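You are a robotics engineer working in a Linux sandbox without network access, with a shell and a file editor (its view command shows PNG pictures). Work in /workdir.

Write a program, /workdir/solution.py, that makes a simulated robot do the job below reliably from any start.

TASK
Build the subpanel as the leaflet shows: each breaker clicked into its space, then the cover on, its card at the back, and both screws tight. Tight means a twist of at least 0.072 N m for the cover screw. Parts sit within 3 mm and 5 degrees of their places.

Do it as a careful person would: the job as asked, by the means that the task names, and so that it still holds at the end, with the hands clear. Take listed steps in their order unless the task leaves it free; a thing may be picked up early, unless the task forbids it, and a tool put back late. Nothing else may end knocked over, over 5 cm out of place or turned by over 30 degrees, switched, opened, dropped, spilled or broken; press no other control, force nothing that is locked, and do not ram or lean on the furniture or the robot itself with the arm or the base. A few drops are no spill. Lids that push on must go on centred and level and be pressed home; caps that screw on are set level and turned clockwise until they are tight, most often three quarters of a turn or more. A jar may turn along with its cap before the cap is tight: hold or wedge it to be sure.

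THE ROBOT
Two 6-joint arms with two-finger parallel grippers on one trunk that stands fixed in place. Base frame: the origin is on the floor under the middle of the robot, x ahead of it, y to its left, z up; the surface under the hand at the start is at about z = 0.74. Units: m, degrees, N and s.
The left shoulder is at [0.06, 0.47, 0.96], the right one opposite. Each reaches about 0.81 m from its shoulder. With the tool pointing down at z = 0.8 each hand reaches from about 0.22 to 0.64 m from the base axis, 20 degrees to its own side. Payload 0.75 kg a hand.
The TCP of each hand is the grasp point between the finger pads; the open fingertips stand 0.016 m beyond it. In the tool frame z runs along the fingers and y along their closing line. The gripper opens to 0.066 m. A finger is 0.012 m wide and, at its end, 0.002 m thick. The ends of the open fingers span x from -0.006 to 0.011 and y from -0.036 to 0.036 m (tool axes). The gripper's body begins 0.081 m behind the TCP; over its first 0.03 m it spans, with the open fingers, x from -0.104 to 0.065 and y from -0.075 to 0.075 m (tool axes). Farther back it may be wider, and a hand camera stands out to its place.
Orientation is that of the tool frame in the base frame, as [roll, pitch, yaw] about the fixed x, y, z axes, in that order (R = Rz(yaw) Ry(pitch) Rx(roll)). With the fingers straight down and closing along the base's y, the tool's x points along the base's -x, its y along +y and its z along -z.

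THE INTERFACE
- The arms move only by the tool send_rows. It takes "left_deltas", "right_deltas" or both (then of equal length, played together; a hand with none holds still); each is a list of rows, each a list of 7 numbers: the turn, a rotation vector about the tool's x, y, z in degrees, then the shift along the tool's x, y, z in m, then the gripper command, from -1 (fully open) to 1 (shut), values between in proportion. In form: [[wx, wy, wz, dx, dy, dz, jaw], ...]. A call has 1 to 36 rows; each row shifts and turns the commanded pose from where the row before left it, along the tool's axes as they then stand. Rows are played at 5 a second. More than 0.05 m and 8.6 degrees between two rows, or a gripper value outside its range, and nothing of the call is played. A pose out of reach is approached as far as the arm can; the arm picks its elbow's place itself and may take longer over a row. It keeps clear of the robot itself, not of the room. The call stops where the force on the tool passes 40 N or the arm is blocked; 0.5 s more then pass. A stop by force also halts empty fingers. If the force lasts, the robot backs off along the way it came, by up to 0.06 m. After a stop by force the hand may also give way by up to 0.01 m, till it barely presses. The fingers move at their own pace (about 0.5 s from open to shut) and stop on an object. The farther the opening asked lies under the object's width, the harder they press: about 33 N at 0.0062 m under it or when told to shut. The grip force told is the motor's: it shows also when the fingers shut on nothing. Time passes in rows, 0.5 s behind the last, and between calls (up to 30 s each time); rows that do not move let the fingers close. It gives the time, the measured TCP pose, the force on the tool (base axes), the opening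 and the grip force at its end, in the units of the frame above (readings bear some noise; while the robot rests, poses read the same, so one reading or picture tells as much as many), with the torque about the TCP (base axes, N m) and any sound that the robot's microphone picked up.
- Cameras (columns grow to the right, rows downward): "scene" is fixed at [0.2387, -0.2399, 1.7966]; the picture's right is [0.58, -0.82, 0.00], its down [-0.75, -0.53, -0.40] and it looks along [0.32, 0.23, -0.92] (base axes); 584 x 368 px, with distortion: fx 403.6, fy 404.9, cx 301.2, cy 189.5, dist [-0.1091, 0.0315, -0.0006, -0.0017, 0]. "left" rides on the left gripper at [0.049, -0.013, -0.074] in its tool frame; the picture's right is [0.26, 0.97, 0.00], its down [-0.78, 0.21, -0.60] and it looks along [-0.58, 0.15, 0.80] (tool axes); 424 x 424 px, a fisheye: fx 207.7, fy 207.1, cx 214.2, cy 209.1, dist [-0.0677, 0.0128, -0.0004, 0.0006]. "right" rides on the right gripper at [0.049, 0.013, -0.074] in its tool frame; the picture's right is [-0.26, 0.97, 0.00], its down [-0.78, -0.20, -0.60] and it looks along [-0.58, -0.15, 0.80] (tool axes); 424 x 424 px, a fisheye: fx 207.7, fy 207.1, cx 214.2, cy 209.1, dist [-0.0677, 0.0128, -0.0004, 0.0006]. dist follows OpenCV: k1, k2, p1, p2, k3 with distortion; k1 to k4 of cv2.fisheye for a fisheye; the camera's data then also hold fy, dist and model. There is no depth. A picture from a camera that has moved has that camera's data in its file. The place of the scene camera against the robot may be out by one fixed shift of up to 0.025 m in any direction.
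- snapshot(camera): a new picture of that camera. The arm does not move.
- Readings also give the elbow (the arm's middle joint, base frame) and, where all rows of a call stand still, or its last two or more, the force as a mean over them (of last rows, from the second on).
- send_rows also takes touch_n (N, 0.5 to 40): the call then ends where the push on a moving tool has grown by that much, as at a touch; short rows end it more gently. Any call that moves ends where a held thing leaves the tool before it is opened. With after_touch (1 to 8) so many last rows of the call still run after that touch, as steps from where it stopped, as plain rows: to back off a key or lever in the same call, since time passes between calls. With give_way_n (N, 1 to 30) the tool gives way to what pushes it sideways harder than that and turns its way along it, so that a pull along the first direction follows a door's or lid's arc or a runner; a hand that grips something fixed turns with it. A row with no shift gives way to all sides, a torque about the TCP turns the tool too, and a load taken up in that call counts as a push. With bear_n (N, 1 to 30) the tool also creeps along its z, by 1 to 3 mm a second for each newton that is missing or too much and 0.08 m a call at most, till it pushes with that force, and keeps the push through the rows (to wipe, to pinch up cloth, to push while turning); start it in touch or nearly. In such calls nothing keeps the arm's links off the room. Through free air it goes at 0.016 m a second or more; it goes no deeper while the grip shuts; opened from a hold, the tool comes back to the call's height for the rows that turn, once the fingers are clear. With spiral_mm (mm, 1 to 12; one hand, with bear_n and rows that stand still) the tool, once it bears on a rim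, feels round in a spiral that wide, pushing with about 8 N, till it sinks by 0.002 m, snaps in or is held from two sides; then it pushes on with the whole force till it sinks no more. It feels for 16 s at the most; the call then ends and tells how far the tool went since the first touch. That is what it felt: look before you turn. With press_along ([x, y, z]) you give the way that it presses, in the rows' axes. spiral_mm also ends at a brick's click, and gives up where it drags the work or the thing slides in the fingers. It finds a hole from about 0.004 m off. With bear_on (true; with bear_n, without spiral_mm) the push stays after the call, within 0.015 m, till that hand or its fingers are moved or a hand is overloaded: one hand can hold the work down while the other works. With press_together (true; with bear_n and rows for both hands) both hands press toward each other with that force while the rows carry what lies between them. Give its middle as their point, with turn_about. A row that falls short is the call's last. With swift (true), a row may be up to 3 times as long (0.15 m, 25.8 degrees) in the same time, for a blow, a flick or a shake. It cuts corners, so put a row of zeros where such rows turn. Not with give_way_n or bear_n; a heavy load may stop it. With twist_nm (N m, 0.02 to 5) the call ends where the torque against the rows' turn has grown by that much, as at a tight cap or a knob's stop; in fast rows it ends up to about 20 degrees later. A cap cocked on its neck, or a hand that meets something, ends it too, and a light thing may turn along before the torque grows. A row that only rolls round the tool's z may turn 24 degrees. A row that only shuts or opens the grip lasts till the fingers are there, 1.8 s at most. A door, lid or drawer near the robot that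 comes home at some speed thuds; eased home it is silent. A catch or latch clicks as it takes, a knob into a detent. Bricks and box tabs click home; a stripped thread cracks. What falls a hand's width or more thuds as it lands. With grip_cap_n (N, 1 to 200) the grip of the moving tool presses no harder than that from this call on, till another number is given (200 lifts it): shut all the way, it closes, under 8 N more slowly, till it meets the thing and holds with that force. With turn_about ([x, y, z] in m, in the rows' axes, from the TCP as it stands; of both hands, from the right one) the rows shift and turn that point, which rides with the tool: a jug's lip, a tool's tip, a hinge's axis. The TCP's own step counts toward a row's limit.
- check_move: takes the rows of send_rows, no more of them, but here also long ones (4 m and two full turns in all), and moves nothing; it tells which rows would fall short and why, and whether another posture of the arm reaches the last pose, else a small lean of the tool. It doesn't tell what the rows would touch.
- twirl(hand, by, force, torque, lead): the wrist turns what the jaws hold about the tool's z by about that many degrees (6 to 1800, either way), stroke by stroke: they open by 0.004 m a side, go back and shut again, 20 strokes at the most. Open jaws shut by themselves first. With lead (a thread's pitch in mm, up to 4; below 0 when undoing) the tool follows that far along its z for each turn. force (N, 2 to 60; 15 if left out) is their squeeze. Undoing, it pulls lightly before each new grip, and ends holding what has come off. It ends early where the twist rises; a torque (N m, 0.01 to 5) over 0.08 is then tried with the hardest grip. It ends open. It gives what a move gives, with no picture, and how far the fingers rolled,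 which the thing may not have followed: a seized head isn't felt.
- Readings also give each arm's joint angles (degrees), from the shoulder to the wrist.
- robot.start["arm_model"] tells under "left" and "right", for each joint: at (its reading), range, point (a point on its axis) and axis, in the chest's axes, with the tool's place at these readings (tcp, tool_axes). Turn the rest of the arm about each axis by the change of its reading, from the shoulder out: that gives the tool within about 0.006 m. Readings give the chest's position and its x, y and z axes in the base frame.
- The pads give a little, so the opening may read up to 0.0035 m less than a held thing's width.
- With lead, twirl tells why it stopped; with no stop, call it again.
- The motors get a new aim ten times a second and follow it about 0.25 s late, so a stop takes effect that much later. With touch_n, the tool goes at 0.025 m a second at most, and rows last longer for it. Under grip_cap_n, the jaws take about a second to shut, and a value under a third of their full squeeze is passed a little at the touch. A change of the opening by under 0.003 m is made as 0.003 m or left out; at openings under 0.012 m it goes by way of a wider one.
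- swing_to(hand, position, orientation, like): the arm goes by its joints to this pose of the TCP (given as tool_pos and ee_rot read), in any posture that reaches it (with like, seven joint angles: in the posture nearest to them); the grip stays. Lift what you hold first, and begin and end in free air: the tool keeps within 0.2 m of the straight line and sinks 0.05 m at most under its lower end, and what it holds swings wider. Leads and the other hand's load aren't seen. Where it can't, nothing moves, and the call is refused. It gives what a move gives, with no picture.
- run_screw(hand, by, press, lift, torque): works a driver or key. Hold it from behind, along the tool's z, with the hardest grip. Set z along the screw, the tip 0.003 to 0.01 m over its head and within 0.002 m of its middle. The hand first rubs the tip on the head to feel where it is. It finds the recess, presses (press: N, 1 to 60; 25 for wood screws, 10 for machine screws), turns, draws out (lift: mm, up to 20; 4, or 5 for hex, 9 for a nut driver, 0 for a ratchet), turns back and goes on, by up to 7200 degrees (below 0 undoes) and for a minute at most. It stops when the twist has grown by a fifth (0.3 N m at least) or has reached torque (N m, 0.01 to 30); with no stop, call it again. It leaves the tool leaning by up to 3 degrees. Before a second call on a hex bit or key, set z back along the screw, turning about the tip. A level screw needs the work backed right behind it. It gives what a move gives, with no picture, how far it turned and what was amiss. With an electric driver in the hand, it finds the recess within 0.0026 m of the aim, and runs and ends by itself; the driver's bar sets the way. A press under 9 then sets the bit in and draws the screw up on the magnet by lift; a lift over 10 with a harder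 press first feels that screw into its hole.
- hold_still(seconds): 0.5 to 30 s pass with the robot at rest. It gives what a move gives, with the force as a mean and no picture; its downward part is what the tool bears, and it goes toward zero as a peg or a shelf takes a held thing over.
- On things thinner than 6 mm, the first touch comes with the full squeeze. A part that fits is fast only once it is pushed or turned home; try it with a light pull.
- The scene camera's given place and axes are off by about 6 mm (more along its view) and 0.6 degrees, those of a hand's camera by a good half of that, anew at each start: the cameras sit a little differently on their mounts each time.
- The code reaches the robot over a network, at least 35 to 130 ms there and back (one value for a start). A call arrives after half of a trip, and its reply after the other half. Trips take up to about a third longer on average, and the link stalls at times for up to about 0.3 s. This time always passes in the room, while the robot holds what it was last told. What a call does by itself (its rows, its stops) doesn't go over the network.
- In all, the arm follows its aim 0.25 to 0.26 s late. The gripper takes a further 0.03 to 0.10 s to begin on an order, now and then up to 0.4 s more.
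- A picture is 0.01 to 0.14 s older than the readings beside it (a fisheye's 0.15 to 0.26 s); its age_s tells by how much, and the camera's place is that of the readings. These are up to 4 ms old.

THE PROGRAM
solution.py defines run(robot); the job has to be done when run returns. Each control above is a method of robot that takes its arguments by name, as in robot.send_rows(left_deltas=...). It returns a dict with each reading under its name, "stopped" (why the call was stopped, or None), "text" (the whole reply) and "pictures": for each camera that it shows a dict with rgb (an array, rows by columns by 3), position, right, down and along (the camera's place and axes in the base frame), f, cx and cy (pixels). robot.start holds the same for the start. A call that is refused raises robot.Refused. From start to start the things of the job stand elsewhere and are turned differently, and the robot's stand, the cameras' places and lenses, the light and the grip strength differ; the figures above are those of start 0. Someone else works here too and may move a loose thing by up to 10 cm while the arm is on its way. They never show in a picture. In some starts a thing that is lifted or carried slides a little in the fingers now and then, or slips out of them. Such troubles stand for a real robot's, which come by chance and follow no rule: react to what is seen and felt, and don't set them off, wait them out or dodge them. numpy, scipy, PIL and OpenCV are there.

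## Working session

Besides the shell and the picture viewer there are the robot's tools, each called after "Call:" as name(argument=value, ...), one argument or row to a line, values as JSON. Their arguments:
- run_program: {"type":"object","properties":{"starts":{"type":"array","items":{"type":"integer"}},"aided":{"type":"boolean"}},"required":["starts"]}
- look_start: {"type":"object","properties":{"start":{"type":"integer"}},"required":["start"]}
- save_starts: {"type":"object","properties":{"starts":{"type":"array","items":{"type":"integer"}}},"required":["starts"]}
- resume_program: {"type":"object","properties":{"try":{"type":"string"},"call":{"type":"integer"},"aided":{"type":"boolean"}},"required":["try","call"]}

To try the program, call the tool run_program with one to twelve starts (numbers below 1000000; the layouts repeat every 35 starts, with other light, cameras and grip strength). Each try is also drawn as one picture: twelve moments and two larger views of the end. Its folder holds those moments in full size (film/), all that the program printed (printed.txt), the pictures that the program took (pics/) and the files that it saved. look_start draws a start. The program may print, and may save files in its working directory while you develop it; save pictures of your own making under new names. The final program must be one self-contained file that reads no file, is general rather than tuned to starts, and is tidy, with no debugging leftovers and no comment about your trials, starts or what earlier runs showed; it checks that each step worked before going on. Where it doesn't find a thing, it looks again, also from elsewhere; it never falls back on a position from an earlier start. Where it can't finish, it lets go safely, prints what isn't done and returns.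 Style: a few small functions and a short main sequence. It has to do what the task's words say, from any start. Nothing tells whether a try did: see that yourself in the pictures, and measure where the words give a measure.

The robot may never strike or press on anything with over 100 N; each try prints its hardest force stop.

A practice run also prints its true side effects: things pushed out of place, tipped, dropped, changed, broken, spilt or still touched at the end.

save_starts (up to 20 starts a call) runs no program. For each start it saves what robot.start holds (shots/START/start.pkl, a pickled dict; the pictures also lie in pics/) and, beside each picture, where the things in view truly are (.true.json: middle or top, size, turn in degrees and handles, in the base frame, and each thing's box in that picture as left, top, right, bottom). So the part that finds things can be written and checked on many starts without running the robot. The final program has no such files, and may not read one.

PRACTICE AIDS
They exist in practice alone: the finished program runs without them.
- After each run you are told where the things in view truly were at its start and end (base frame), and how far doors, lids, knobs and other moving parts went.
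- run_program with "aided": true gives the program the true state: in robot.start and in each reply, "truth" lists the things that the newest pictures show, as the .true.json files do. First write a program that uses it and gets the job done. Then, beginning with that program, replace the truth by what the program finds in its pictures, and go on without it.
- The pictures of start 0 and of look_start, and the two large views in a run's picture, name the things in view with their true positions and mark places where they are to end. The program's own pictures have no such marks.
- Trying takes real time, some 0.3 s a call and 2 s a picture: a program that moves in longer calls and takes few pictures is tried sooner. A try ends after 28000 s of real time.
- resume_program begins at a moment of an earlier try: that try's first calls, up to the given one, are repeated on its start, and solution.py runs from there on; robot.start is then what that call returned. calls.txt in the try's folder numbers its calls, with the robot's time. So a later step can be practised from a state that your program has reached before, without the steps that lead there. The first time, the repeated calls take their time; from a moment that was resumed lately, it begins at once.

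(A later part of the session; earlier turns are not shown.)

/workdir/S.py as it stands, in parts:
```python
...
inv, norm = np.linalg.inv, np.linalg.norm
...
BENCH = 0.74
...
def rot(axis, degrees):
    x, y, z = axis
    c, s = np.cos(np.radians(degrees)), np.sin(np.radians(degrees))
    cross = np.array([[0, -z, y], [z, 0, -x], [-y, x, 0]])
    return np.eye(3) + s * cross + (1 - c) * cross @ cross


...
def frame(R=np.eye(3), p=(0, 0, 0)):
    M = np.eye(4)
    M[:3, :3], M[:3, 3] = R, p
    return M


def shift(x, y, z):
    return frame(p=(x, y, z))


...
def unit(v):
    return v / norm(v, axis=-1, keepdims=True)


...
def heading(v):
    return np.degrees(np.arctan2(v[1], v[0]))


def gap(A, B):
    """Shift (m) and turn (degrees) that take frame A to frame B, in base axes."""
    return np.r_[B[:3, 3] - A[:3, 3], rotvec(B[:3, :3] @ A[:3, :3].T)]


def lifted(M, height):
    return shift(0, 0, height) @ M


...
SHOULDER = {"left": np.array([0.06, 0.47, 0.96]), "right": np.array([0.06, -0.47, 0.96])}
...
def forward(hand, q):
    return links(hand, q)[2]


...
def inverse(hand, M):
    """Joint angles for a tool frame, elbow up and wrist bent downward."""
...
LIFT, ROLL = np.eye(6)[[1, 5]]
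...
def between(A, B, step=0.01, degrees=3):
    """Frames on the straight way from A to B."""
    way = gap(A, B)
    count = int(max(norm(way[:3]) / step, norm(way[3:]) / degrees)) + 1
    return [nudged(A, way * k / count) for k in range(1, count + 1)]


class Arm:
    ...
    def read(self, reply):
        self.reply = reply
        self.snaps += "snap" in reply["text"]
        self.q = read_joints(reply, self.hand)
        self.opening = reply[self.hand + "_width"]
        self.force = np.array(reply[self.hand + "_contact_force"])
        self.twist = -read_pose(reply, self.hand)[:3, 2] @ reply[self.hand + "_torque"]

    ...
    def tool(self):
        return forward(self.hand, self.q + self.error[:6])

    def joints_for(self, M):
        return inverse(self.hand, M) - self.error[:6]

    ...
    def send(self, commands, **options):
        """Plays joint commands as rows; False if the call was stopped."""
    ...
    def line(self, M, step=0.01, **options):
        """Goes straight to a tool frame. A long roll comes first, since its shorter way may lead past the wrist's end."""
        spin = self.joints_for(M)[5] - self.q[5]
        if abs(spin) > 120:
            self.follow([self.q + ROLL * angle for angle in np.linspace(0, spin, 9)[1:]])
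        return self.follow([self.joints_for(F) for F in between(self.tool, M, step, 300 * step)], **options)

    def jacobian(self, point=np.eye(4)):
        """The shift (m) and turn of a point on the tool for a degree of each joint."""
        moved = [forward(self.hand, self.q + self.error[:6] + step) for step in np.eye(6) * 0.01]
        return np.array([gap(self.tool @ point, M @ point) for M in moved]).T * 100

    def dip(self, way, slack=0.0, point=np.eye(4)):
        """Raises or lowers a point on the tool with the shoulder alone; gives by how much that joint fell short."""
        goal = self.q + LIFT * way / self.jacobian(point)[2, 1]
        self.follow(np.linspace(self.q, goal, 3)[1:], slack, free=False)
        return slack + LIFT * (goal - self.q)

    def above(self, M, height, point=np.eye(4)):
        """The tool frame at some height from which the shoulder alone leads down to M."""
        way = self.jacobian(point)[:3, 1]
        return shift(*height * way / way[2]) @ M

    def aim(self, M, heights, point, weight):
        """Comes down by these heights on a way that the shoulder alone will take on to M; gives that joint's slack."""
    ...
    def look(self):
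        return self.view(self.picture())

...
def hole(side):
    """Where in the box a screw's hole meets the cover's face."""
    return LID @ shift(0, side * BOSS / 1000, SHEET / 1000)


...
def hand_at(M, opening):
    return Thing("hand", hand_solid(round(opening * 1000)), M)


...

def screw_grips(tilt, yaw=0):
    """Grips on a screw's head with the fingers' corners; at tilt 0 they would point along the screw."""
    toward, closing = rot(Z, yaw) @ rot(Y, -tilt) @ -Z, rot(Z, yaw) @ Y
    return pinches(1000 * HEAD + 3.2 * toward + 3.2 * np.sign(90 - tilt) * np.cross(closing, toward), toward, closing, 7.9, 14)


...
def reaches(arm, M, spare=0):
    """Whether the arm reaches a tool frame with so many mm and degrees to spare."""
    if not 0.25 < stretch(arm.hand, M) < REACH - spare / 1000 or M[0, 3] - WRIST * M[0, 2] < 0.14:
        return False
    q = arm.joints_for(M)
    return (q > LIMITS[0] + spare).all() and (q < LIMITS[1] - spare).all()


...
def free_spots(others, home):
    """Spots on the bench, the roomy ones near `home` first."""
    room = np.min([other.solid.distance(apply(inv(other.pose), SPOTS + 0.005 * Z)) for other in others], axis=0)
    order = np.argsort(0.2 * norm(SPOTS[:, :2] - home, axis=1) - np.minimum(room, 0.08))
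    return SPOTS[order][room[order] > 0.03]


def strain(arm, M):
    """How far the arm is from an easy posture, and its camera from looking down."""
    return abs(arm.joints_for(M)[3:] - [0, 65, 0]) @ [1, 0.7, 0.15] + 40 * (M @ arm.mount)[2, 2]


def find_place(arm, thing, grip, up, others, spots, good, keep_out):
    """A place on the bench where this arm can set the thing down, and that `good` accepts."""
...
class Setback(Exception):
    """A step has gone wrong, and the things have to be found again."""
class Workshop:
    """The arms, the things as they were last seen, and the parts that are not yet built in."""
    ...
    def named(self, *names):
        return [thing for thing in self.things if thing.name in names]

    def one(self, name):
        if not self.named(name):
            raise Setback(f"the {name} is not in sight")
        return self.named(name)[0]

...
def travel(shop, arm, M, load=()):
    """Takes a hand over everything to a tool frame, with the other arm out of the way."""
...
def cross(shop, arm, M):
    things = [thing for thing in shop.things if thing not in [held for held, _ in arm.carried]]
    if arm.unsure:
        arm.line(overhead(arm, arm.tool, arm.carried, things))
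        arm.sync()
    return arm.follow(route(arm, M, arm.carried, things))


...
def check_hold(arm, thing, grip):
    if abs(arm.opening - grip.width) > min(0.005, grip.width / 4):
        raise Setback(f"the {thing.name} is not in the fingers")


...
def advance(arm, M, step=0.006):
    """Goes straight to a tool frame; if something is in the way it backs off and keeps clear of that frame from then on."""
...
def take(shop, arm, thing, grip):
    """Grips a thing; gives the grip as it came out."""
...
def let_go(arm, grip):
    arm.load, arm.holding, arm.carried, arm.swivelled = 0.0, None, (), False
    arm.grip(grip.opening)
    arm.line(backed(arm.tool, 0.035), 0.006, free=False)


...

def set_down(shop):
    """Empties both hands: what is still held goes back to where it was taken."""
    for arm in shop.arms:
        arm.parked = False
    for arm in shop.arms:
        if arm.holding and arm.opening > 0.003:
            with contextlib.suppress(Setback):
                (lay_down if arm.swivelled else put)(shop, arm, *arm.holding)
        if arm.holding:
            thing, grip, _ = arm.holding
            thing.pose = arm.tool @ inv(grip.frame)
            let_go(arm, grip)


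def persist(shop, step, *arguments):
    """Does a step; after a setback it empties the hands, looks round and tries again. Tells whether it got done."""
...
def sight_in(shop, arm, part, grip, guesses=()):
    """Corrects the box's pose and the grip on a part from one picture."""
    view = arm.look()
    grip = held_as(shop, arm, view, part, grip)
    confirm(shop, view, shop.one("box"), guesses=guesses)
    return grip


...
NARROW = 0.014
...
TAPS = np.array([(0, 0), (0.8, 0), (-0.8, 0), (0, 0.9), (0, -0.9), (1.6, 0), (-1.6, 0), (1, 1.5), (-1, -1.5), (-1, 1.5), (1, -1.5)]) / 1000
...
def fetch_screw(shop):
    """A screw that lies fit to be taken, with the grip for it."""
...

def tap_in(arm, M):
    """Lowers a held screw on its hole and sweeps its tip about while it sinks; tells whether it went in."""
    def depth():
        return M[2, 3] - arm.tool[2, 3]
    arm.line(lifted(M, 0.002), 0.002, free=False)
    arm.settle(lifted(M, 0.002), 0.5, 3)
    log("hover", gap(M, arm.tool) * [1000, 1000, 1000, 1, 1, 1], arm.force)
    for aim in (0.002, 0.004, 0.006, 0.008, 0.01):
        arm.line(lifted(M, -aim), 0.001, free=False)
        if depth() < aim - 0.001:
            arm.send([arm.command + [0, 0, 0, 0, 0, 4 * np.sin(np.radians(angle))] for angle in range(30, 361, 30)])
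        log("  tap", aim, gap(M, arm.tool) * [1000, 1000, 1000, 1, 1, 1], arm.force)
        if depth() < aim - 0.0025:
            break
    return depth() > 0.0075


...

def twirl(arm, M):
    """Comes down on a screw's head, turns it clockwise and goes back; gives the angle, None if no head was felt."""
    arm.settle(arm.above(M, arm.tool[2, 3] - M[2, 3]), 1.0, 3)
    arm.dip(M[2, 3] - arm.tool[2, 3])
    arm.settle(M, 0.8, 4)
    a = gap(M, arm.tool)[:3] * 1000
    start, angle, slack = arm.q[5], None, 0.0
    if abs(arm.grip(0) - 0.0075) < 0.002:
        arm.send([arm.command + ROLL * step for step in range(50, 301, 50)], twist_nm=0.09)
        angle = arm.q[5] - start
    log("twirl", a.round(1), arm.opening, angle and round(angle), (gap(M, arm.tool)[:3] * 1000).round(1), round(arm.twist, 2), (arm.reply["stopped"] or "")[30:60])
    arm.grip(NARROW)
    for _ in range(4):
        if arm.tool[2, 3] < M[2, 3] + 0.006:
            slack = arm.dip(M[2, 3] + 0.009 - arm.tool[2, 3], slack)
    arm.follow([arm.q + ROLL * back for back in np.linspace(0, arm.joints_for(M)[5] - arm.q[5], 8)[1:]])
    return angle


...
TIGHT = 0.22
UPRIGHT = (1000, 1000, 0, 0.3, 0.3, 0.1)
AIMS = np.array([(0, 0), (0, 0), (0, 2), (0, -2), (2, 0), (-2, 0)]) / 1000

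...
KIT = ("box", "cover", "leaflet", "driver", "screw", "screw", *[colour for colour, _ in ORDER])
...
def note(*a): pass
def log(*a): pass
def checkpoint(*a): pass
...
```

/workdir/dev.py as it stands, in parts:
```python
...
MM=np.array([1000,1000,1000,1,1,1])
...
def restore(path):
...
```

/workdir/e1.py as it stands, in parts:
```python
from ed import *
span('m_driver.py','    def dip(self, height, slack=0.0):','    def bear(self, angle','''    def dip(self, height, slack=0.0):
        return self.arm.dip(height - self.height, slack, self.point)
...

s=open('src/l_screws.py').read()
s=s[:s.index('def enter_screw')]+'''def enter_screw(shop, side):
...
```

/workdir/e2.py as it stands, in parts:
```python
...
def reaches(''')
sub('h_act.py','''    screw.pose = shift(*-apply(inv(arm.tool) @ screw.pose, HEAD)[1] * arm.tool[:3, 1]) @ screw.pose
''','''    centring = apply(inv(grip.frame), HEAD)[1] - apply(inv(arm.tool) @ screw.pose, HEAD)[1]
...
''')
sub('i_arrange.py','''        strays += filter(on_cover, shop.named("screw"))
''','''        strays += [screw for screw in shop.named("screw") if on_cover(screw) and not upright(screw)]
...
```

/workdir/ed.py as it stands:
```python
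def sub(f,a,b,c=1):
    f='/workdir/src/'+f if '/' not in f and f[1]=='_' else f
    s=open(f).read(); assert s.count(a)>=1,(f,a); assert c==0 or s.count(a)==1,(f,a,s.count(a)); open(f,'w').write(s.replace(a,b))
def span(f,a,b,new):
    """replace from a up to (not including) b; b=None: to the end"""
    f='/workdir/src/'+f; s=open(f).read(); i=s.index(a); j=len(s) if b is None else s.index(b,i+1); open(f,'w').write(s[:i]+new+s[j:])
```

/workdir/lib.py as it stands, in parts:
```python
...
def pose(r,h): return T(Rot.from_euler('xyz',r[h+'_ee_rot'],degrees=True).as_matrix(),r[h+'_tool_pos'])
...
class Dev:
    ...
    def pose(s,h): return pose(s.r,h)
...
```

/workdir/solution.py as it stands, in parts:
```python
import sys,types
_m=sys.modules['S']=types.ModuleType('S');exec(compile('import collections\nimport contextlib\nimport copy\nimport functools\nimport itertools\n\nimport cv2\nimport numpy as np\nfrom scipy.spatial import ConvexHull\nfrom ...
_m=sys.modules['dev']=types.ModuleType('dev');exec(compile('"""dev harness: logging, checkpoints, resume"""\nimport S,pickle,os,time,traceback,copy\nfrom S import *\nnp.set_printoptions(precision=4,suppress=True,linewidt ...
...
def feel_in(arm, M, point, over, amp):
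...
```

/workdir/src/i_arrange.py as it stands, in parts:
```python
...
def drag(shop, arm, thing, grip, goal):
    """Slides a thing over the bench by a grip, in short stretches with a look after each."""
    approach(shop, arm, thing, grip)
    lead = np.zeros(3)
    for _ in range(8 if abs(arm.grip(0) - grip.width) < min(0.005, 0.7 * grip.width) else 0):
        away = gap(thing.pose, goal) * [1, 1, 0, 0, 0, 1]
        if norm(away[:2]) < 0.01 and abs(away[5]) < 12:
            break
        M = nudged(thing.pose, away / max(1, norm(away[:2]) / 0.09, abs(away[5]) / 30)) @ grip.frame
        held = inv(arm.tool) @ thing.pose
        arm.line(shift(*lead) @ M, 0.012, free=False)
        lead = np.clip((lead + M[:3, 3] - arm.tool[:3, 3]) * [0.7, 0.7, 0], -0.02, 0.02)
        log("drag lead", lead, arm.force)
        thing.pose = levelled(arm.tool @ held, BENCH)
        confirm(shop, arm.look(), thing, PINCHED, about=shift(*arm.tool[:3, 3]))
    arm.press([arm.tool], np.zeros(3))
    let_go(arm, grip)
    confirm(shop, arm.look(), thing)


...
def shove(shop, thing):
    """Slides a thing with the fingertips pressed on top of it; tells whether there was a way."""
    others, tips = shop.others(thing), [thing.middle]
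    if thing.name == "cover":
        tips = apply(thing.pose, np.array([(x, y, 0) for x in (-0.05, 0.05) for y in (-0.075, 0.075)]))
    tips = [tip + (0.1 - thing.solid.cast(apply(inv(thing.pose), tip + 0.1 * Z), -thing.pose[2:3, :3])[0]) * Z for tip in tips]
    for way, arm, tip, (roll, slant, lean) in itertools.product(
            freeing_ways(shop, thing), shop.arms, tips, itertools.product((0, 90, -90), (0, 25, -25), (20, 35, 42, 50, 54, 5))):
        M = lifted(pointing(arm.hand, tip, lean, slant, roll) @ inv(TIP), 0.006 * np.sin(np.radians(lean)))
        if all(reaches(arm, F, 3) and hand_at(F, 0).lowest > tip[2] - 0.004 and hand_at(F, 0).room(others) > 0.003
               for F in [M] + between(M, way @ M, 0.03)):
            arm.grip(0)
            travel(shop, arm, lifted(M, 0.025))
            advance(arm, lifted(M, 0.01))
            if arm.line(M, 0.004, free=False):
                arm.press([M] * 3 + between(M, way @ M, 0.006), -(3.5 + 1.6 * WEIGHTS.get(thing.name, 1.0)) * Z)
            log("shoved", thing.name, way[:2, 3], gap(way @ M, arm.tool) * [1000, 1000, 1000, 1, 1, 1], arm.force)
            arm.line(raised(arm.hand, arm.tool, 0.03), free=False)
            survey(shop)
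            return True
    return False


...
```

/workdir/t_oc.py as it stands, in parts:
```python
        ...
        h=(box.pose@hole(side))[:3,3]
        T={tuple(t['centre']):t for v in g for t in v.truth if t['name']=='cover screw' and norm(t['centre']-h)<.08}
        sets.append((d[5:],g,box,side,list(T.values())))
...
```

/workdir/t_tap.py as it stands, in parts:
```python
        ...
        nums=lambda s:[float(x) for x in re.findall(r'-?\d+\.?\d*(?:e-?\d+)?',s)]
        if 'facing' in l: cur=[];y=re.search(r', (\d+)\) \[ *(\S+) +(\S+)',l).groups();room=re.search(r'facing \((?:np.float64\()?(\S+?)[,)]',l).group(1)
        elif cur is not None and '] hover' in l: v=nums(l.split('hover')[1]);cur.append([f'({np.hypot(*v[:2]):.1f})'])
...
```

View /workdir/v/a.png

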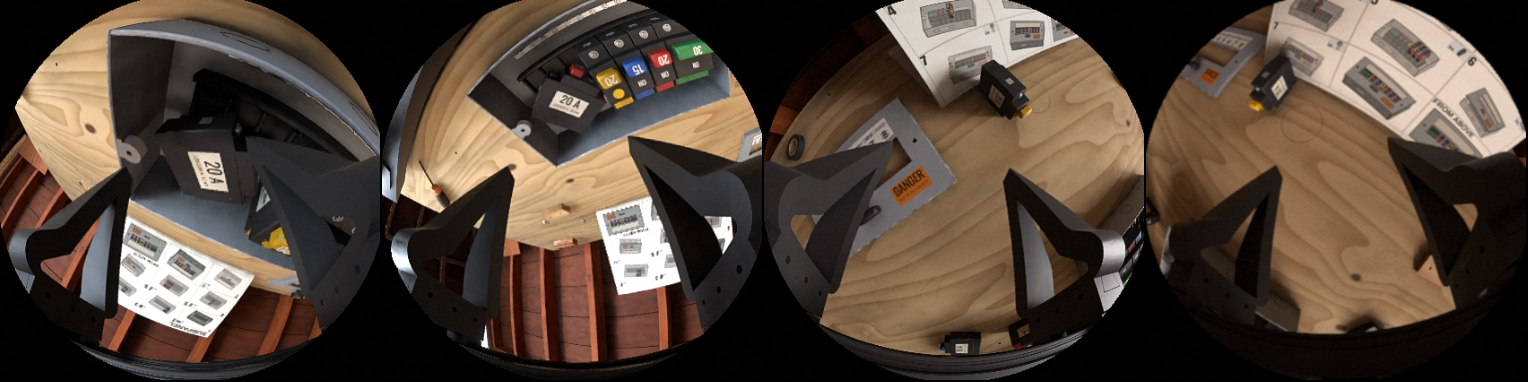

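```bash
cd /workdir && export OMP_NUM_THREADS=1; grep -h "facing" runs/04[89]*/log.txt | cut -d' ' -f3- | sed 's/np.float64//g' | cut -c1-120 | shuf -n 8 --random-source=S.py; grep -h aimed runs/049*/log.txt | cut -d' ' -f3- | head -14; grep -hE "  tap|aimed|  off" runs/049_start54/log.txt | head -12 | cut -c1-150
```

```text
facing (-0.002, (-16.070325420723684), 210) [33.0416 34.5934 93.2229  1.0102 95.2123  6.5789]
facing (-0.002, (19.69589601471671), 140) [40.608  40.3668 82.2774 46.6287 68.533  65.3289]
facing (-0.002, (16.10989549214225), 130) [42.5608 38.5921 85.7842 44.3078 66.7694 65.2605]
facing (-0.002, (-14.100229986170053), 200) [29.847  38.5629 85.8318  0.6179 99.9922 -0.1744]
facing (-0.002, (-15.359141472015402), 215) [33.7549 35.8464 90.6634  0.6972 97.8182 -1.033 ]
facing (-0.002, (-16.434236402686242), 215) [33.9836 35.6095 91.1485  0.4575 96.8163 -0.4494]
facing (-0.002, (-16.49788149623325), 220) [35.3701 35.2036 91.4863 -1.2505 95.6365 -0.2937]
facing (-0.002, (22.066294643941703), 125) [40.2081 35.9692 90.7653 51.1473 64.7789 66.4893]
aimed [-0.3  0.1  0.   0.  -0.3 -0.6] 1.9 0.1
aimed [ 0.2  0.2  0.  -0.1 -0.2  0.2] 5.7 0.12
aimed [ 0.3  0.1  0.  -0.2 -0.1  0.2] -4.2 0.29
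aimed [ 0.4 -0.2  0.   0.1 -0.3 -0.1] -2.5 -0.26
aimed [-0.2 -0.5  0.  -0.1 -0.4 -0.5] -1.9 -0.04
aimed [-0.2 -0.6  0.  -0.2 -0.3  0.2] -2.9 0.02
aimed [ 0.  -0.   0.  -0.   0.3 -0. ] -2.1 0.11
aimed [ 0.3  0.1  0.  -0.2  0.1 -0.2] 3.2 0.12
aimed [-0.2  0.1  0.  -0.1 -0.1 -0.4] 4.5 -0.05
aimed [-0.1  0.3  0.   0.1 -0.4  0.1] 5.4 0.02
aimed [-0.1 -0.6  0.   0.1 -0.4  0.1] 0.2 0.11
aimed [-0.2 -0.5  0.  -0.5 -0.3  0.2] -5.5 0.41
aimed [-0.1  0.   0.  -0.1 -0.2  0.3] -0.2 0.2
aimed [-0.3  0.1  0.  -0.1  0.1 -0.4] -0.4 0.42
[211 400s]   off [ 0.7649  3.1238 47.3869 -0.6684  1.1095  0.1109]
[214 402s]   off [-0.3133  0.8482 31.4394  0.2661  0.1414 -0.0683]
[225 415s] aimed [ 0.3  0.1  0.  -0.2  0.1 -0.2] 3.2 0.12
[226 417s]   tap 0.004 [-0.1039 -1.0003 11.5533 -1.2364  0.1158 -0.0486] [ 2.4 -5.8 -6.9]
[228 417s]   off [-0.1028 -1.939  11.3028 -1.8011 -0.169  -0.3187]
[231 418s]   off [ 2.8456 -5.4278 34.5153 -3.467  -0.8286 -0.2919]
[237 426s] aimed [-0.2  0.1  0.  -0.1 -0.1 -0.4] 4.5 -0.05
[238 428s]   tap 0.004 [-0.3627  0.6827  6.249  -0.3718 -0.3584 -0.1599] [ 0.  -0.4 -3. ]
[239 429s]   tap 0 [-0.7909  1.7626  3.3675 -0.1068 -0.0928 -0.0057] [-1.2  2.7 -1.4]
[240 430s]   tap -0.004 [-1.2324  1.6227  1.7987  0.1047 -0.057  -0.0691] [-1.1  2.3 -0.2]
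[242 430s]   off [-1.1645  1.8029  1.7364 -0.2905 -0.5607  0.0064]
```

```bash
cd /workdir && python3 - <<'E'
s=open('runs/049_start54/solution.py').read().replace('\\n','\n')
i=s.index('    def aim(');print(s[i:i+1000]);i=s.index('def lower_cover');print(s[i:i+1100])
E
```

```text
    def aim(self, M, heights, point, weight):
        """Comes down by these heights on a way that the shoulder alone will take on to M; gives that joint\'s slack."""
        for _ in range(3):
            self.line(self.above(M, heights[0], point), 0.006)
            slack, way = 0.0, self.jacobian(point)[:, 1]
            for height in heights[1:]:
                slack = self.dip(height + gap(self.tool @ point, M @ point)[2], slack, point)
            aside = np.diag(weight) @ (np.eye(6) - np.outer(way / way[2], np.eye(6)[2]))
            self.settle(M, 0.6, 8, point, aside, JOINT_SETS[JOINT_SETS[:, 1] == 0])
            log("aimed", (aside @ gap(M @ point, self.tool @ point)).round(1), round(1000 * gap(M @ point, self.tool @ point)[2], 1), slack[1].round(2))
            if norm(aside[:2] @ gap(M @ point, self.tool @ point)) < 1.1:
                break
        return slack

    def press(self, path, force):
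        """Aims at tool frames one after the other while it leans on with a
def lower_cover(shop, cover, grip):
    """Taps the held cover on the box till it drops over the rim and the breakers; tells whether it did."""
    arm, seat = shop.left, shop.one("box").pose @ LID
    advance(arm, lifted(seat @ watched(shop, cover, grip).frame, 0.032))
    for x, y in np.vstack([NUDGES[:1], NUDGES]):
        point = inv(watched(shop, cover, grip).frame)
        M = arm.above(seat @ shift(x, y, 0.009) @ inv(point), -0.006, point)
        slack = arm.aim(M, (0.026, 0.018, 0.012), point, LEVEL)
        for height in (0.004, 0, -0.004):
            arm.dip(height + gap(arm.tool @ point, M @ point)[2], slack, point)
            log("  tap", height, gap(seat, arm.tool @ point) * [1000, 1000, 1000, 1, 1, 1], arm.force)
            if gap(M @ point, arm.tool @ point)[2] > height + 0.0035:
                break
        watched(shop, cover, grip)
        if off_seat(shop, cover) < 0.0045:
            return True
        arm.dip(0.016, point=point)
    return False


def seated(shop, cover):
    """Whether a close look shows the cover down on the box at all four corners."""
  
```

```bash
cd /workdir && export OMP_NUM_THREADS=1; python3 - <<'E'
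from ed import *
sub('b_arm.py','''        way = self.jacobian(point)[:3, 1]
        return shift(*height * way / way[2]) @ M
''','''        return forward(self.hand, inverse(self.hand, M) + LIFT * height / self.jacobian(point)[2, 1])
''')
span('l_screws.py','TAPS =','def screw_grip','''TAPS = np.array([(0, 0), (1, 0), (-1, 0), (0.4, 1.4), (-0.4, -1.4), (1.7, -0.6), (-1.7, 0.6)]) / 1000
WAG = np.outer(np.sin(np.radians(range(30, 361, 30))), ROLL)
UPRIGHT = (1000, 1000, 0, 0.3, 0.3, 0.1)


def over_hole(shop, grip, side):
    """A screw's frame in the box, tip on the cover's face, for which the right hand has room and leans across its arm."""
    arm, box, options = shop.right, shop.one("box"), []
    for yaw in range(0, 360, 5):
        M = box.pose @ hole(side) @ frame(rot(Z, yaw)) @ grip.frame
        if reaches(arm, lifted(M, 0.02), 5) and reaches(arm, lifted(M, -0.01), 5):
            room = hand_at(lifted(M, -0.009), NARROW).room(shop.named("box", "stand", "leaflet"), 0.002)
            options.append((-room, strain(arm, M) + 150 * abs(M[:2, 2] @ unit(M[:2, 3] - SHOULDER[arm.hand][:2])), yaw))
    if not options or min(options)[0] > 0.002:
        raise Setback("the hand does not reach the screw hole")
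    log("facing", min(options), arm.joints_for(box.pose @ hole(side) @ frame(rot(Z, min(options)[2])) @ grip.frame))
    return hole(side) @ frame(rot(Z, min(options)[2]))


''')
span('l_screws.py','def tap_in','def twirl','''def feel_in(arm, M, point):
    """Lowers a held screw lightly on its hole and wags its tip wherever it stalls; tells whether it went in."""
    def height():
        return gap(M @ point, arm.tool @ point)[2]
    arm.aim(M, (0.025, 0.016, 0.008), point, UPRIGHT)
    lead, stalls, T = arm.command[1] - arm.q[1] + 0.25, 0, []
    onward = unit(M[:3, 2] * [1, 1, 0])
    for _ in range(25):
        before, goal = height(), arm.command + LIFT * (arm.q[1] + lead - arm.command[1])
        if stalls > 2 or before < -0.0058:
            break
        arm.send(goal + (4 + 2 * stalls) * WAG if stalls else [goal] * 3)
        stalled = height() > before - 0.0005
        lead, stalls = lead + 0.06 * stalled, stalled * (stalls + (before < 0.0035))
        at = 1000 * gap(M @ point, arm.tool @ point)[:3]
        T.append("%.1f,%.1f,%.1f" % (at @ onward, at @ np.cross(Z, onward), at[2]) + "*" * int(stalled))
    log("  feel", *T, arm.force)
    return height() < -0.0052


def enter_screw(shop, side):
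    arm, box, (screw, planned) = shop.right, shop.one("box"), fetch_screw(shop)
    grip = take(shop, arm, screw, planned)
    check_hold(arm, screw, planned)
    place, point = lifted(over_hole(shop, grip, side) @ grip.frame, -0.0008), inv(grip.frame)
    travel(shop, arm, lifted(box.pose @ place, 0.025), [(screw, grip)])
    sight_in(shop, arm, screw, grip)
    advance(arm, lifted(box.pose @ place, 0.012), 0.004)
    onward = unit((box.pose @ place)[:3, 2] * [1, 1, 0])
    for along, across in TAPS:
        sight_in(shop, arm, screw, grip)
        M = shift(*along * onward + across * np.cross(Z, onward)) @ box.pose @ place
        if feel_in(arm, M, point):
            arm.line(lifted(M, -0.009), 0.001, free=False)
            let_go(arm, grip._replace(opening=NARROW + 0.002))
            note(shop, arm.look(), screw.at(box.pose @ hole(side) @ shift(0, 0, -0.011)), "entered")
            return shop.things.remove(screw)
        arm.dip(0.014 + gap(arm.tool, M)[2], point=point)
    raise Setback("the screw does not find its hole")


''')
sub('m_driver.py','UPRIGHT = (1000, 1000, 0, 0.3, 0.3, 0.1)\n','')
sub('h_act.py','''def set_down(shop):
    """Empties both hands: what is still held goes back to where it was taken."""
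''','''def put_back(shop, arm, thing, grip, place):
    """Puts a held thing back where it was taken, or on a free spot if that was off the bench."""
    if place.lowest > BENCH + 0.003:
        others = shop.others(thing)
        place = find_place(arm, place, grip, None, others, free_spots(others, (0.45, -0.4)), lambda place: True, []) or place
    (lay_down if arm.swivelled else put)(shop, arm, thing, grip, place)


def set_down(shop):
    """Empties both hands."""
''')
sub('h_act.py','(lay_down if arm.swivelled else put)(shop, arm, *arm.holding)','put_back(shop, arm, *arm.holding)')
span('i_arrange.py','        if all(reaches(arm, F, 3) and hand_at(F, 0).lowest','            arm.grip(0)','''        if all(reaches(arm, F, 3) and hand_at(F, 0).lowest > BENCH + 0.001 and hand_at(F, 0).room(others) > 0.003
               for F in [M] + between(M, way @ M, 0.03)) and hand_at(lifted(M, 0.006), 0).room([thing]) > 0:
''')
sub('i_arrange.py','(20, 35, 42, 50, 54, 5)','(20, 35, 42, 50, 54, 62, 70, 5)')
E
cat > m_tap.py <<'E'
import S,dev,os
from dev import *
def trial(shop,side,last):
    arm, box, (screw, planned) = shop.right, shop.one("box"), fetch_screw(shop)
    grip = take(shop, arm, screw, planned)
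    check_hold(arm, screw, planned)
    place, point = lifted(over_hole(shop, grip, side) @ grip.frame, -0.0008), inv(grip.frame)
    travel(shop, arm, lifted(box.pose @ place, 0.025), [(screw, grip)])
    sight_in(shop, arm, screw, grip)
    advance(arm, lifted(box.pose @ place, 0.012), 0.004)
    onward = unit((box.pose @ place)[:3, 2] * [1, 1, 0])
    for k,(along, across) in enumerate(TAPS):
        sight_in(shop, arm, screw, grip)
        M = shift(*along * onward + across * np.cross(Z, onward)) @ box.pose @ place
        n=dev.R.n;ok=feel_in(arm, M, point)
        if ok: arm.line(lifted(M, -0.009), 0.001, free=False)
        v=arm.look();t=[t for t in dev.R.truth if t['name']=='cover screw' and t['centre'][2]>.8]
        log('TRIAL',side,k,ok,'calls',dev.R.n-n,'z',round(1000*gap(M,arm.tool)[2],1),'true',[(x['tilt'],round(x['centre'][2]*1000)) for x in t],arm.opening)
        note(shop,v,screw.at(arm.tool@point),'trial')
        if ok: 
            arm.line(lifted(M,.02),.002,free=False);break
        arm.dip(0.014 + gap(arm.tool, M)[2], point=point)
    put_back(shop,arm,*arm.holding)
@guarded
def run(robot):
    dev.CAP=1000;S.TRIES=3
    shop=Workshop(robot,KIT)
    if persist(shop,put_cover_on) and persist(shop,push_box):
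        checkpoint(shop,'pushed')
        for side in (-1,1)*6:
            if dev.R.n>900 or not persist(shop,trial,side,False): break
E
python3 bundle.py m_tap.py; cat > t_f.py <<'E'
import dev,S
from dev import *
S.log=print
for r in ('048_start84/cp_in-1',):
    shop=dev.restore(r)
    g=screw_grips(43)[1]
    for side in (-1,1):
        p=over_hole(shop,g,side);M=shop.one('box').pose@p@g.frame
        print(heading(M[:3,2])-heading(M[:3,3]-SHOULDER['right']))
        arm=shop.right;arm.q=arm.joints_for(M);print(gap(M,arm.above(M,.025,inv(g.frame)))*MM)
E
python3 t_f.py
```

```text
facing (-0.002, np.float64(14.897153222011752), 125) [  8.8342  18.3916 124.0093  44.4688  63.4322  40.6854]
88.64016654531757
[ 9.4801  1.4613 25.94    0.7964 -5.1662 -0.    ]
facing (-0.002, np.float64(31.470809036945926), 155) [41.6339 47.0359 69.0039 40.7692 81.6531 60.6003]
95.13691994270167
[ 4.1019  3.6371 25.3932  1.9911 -2.2455  0.    ]
```

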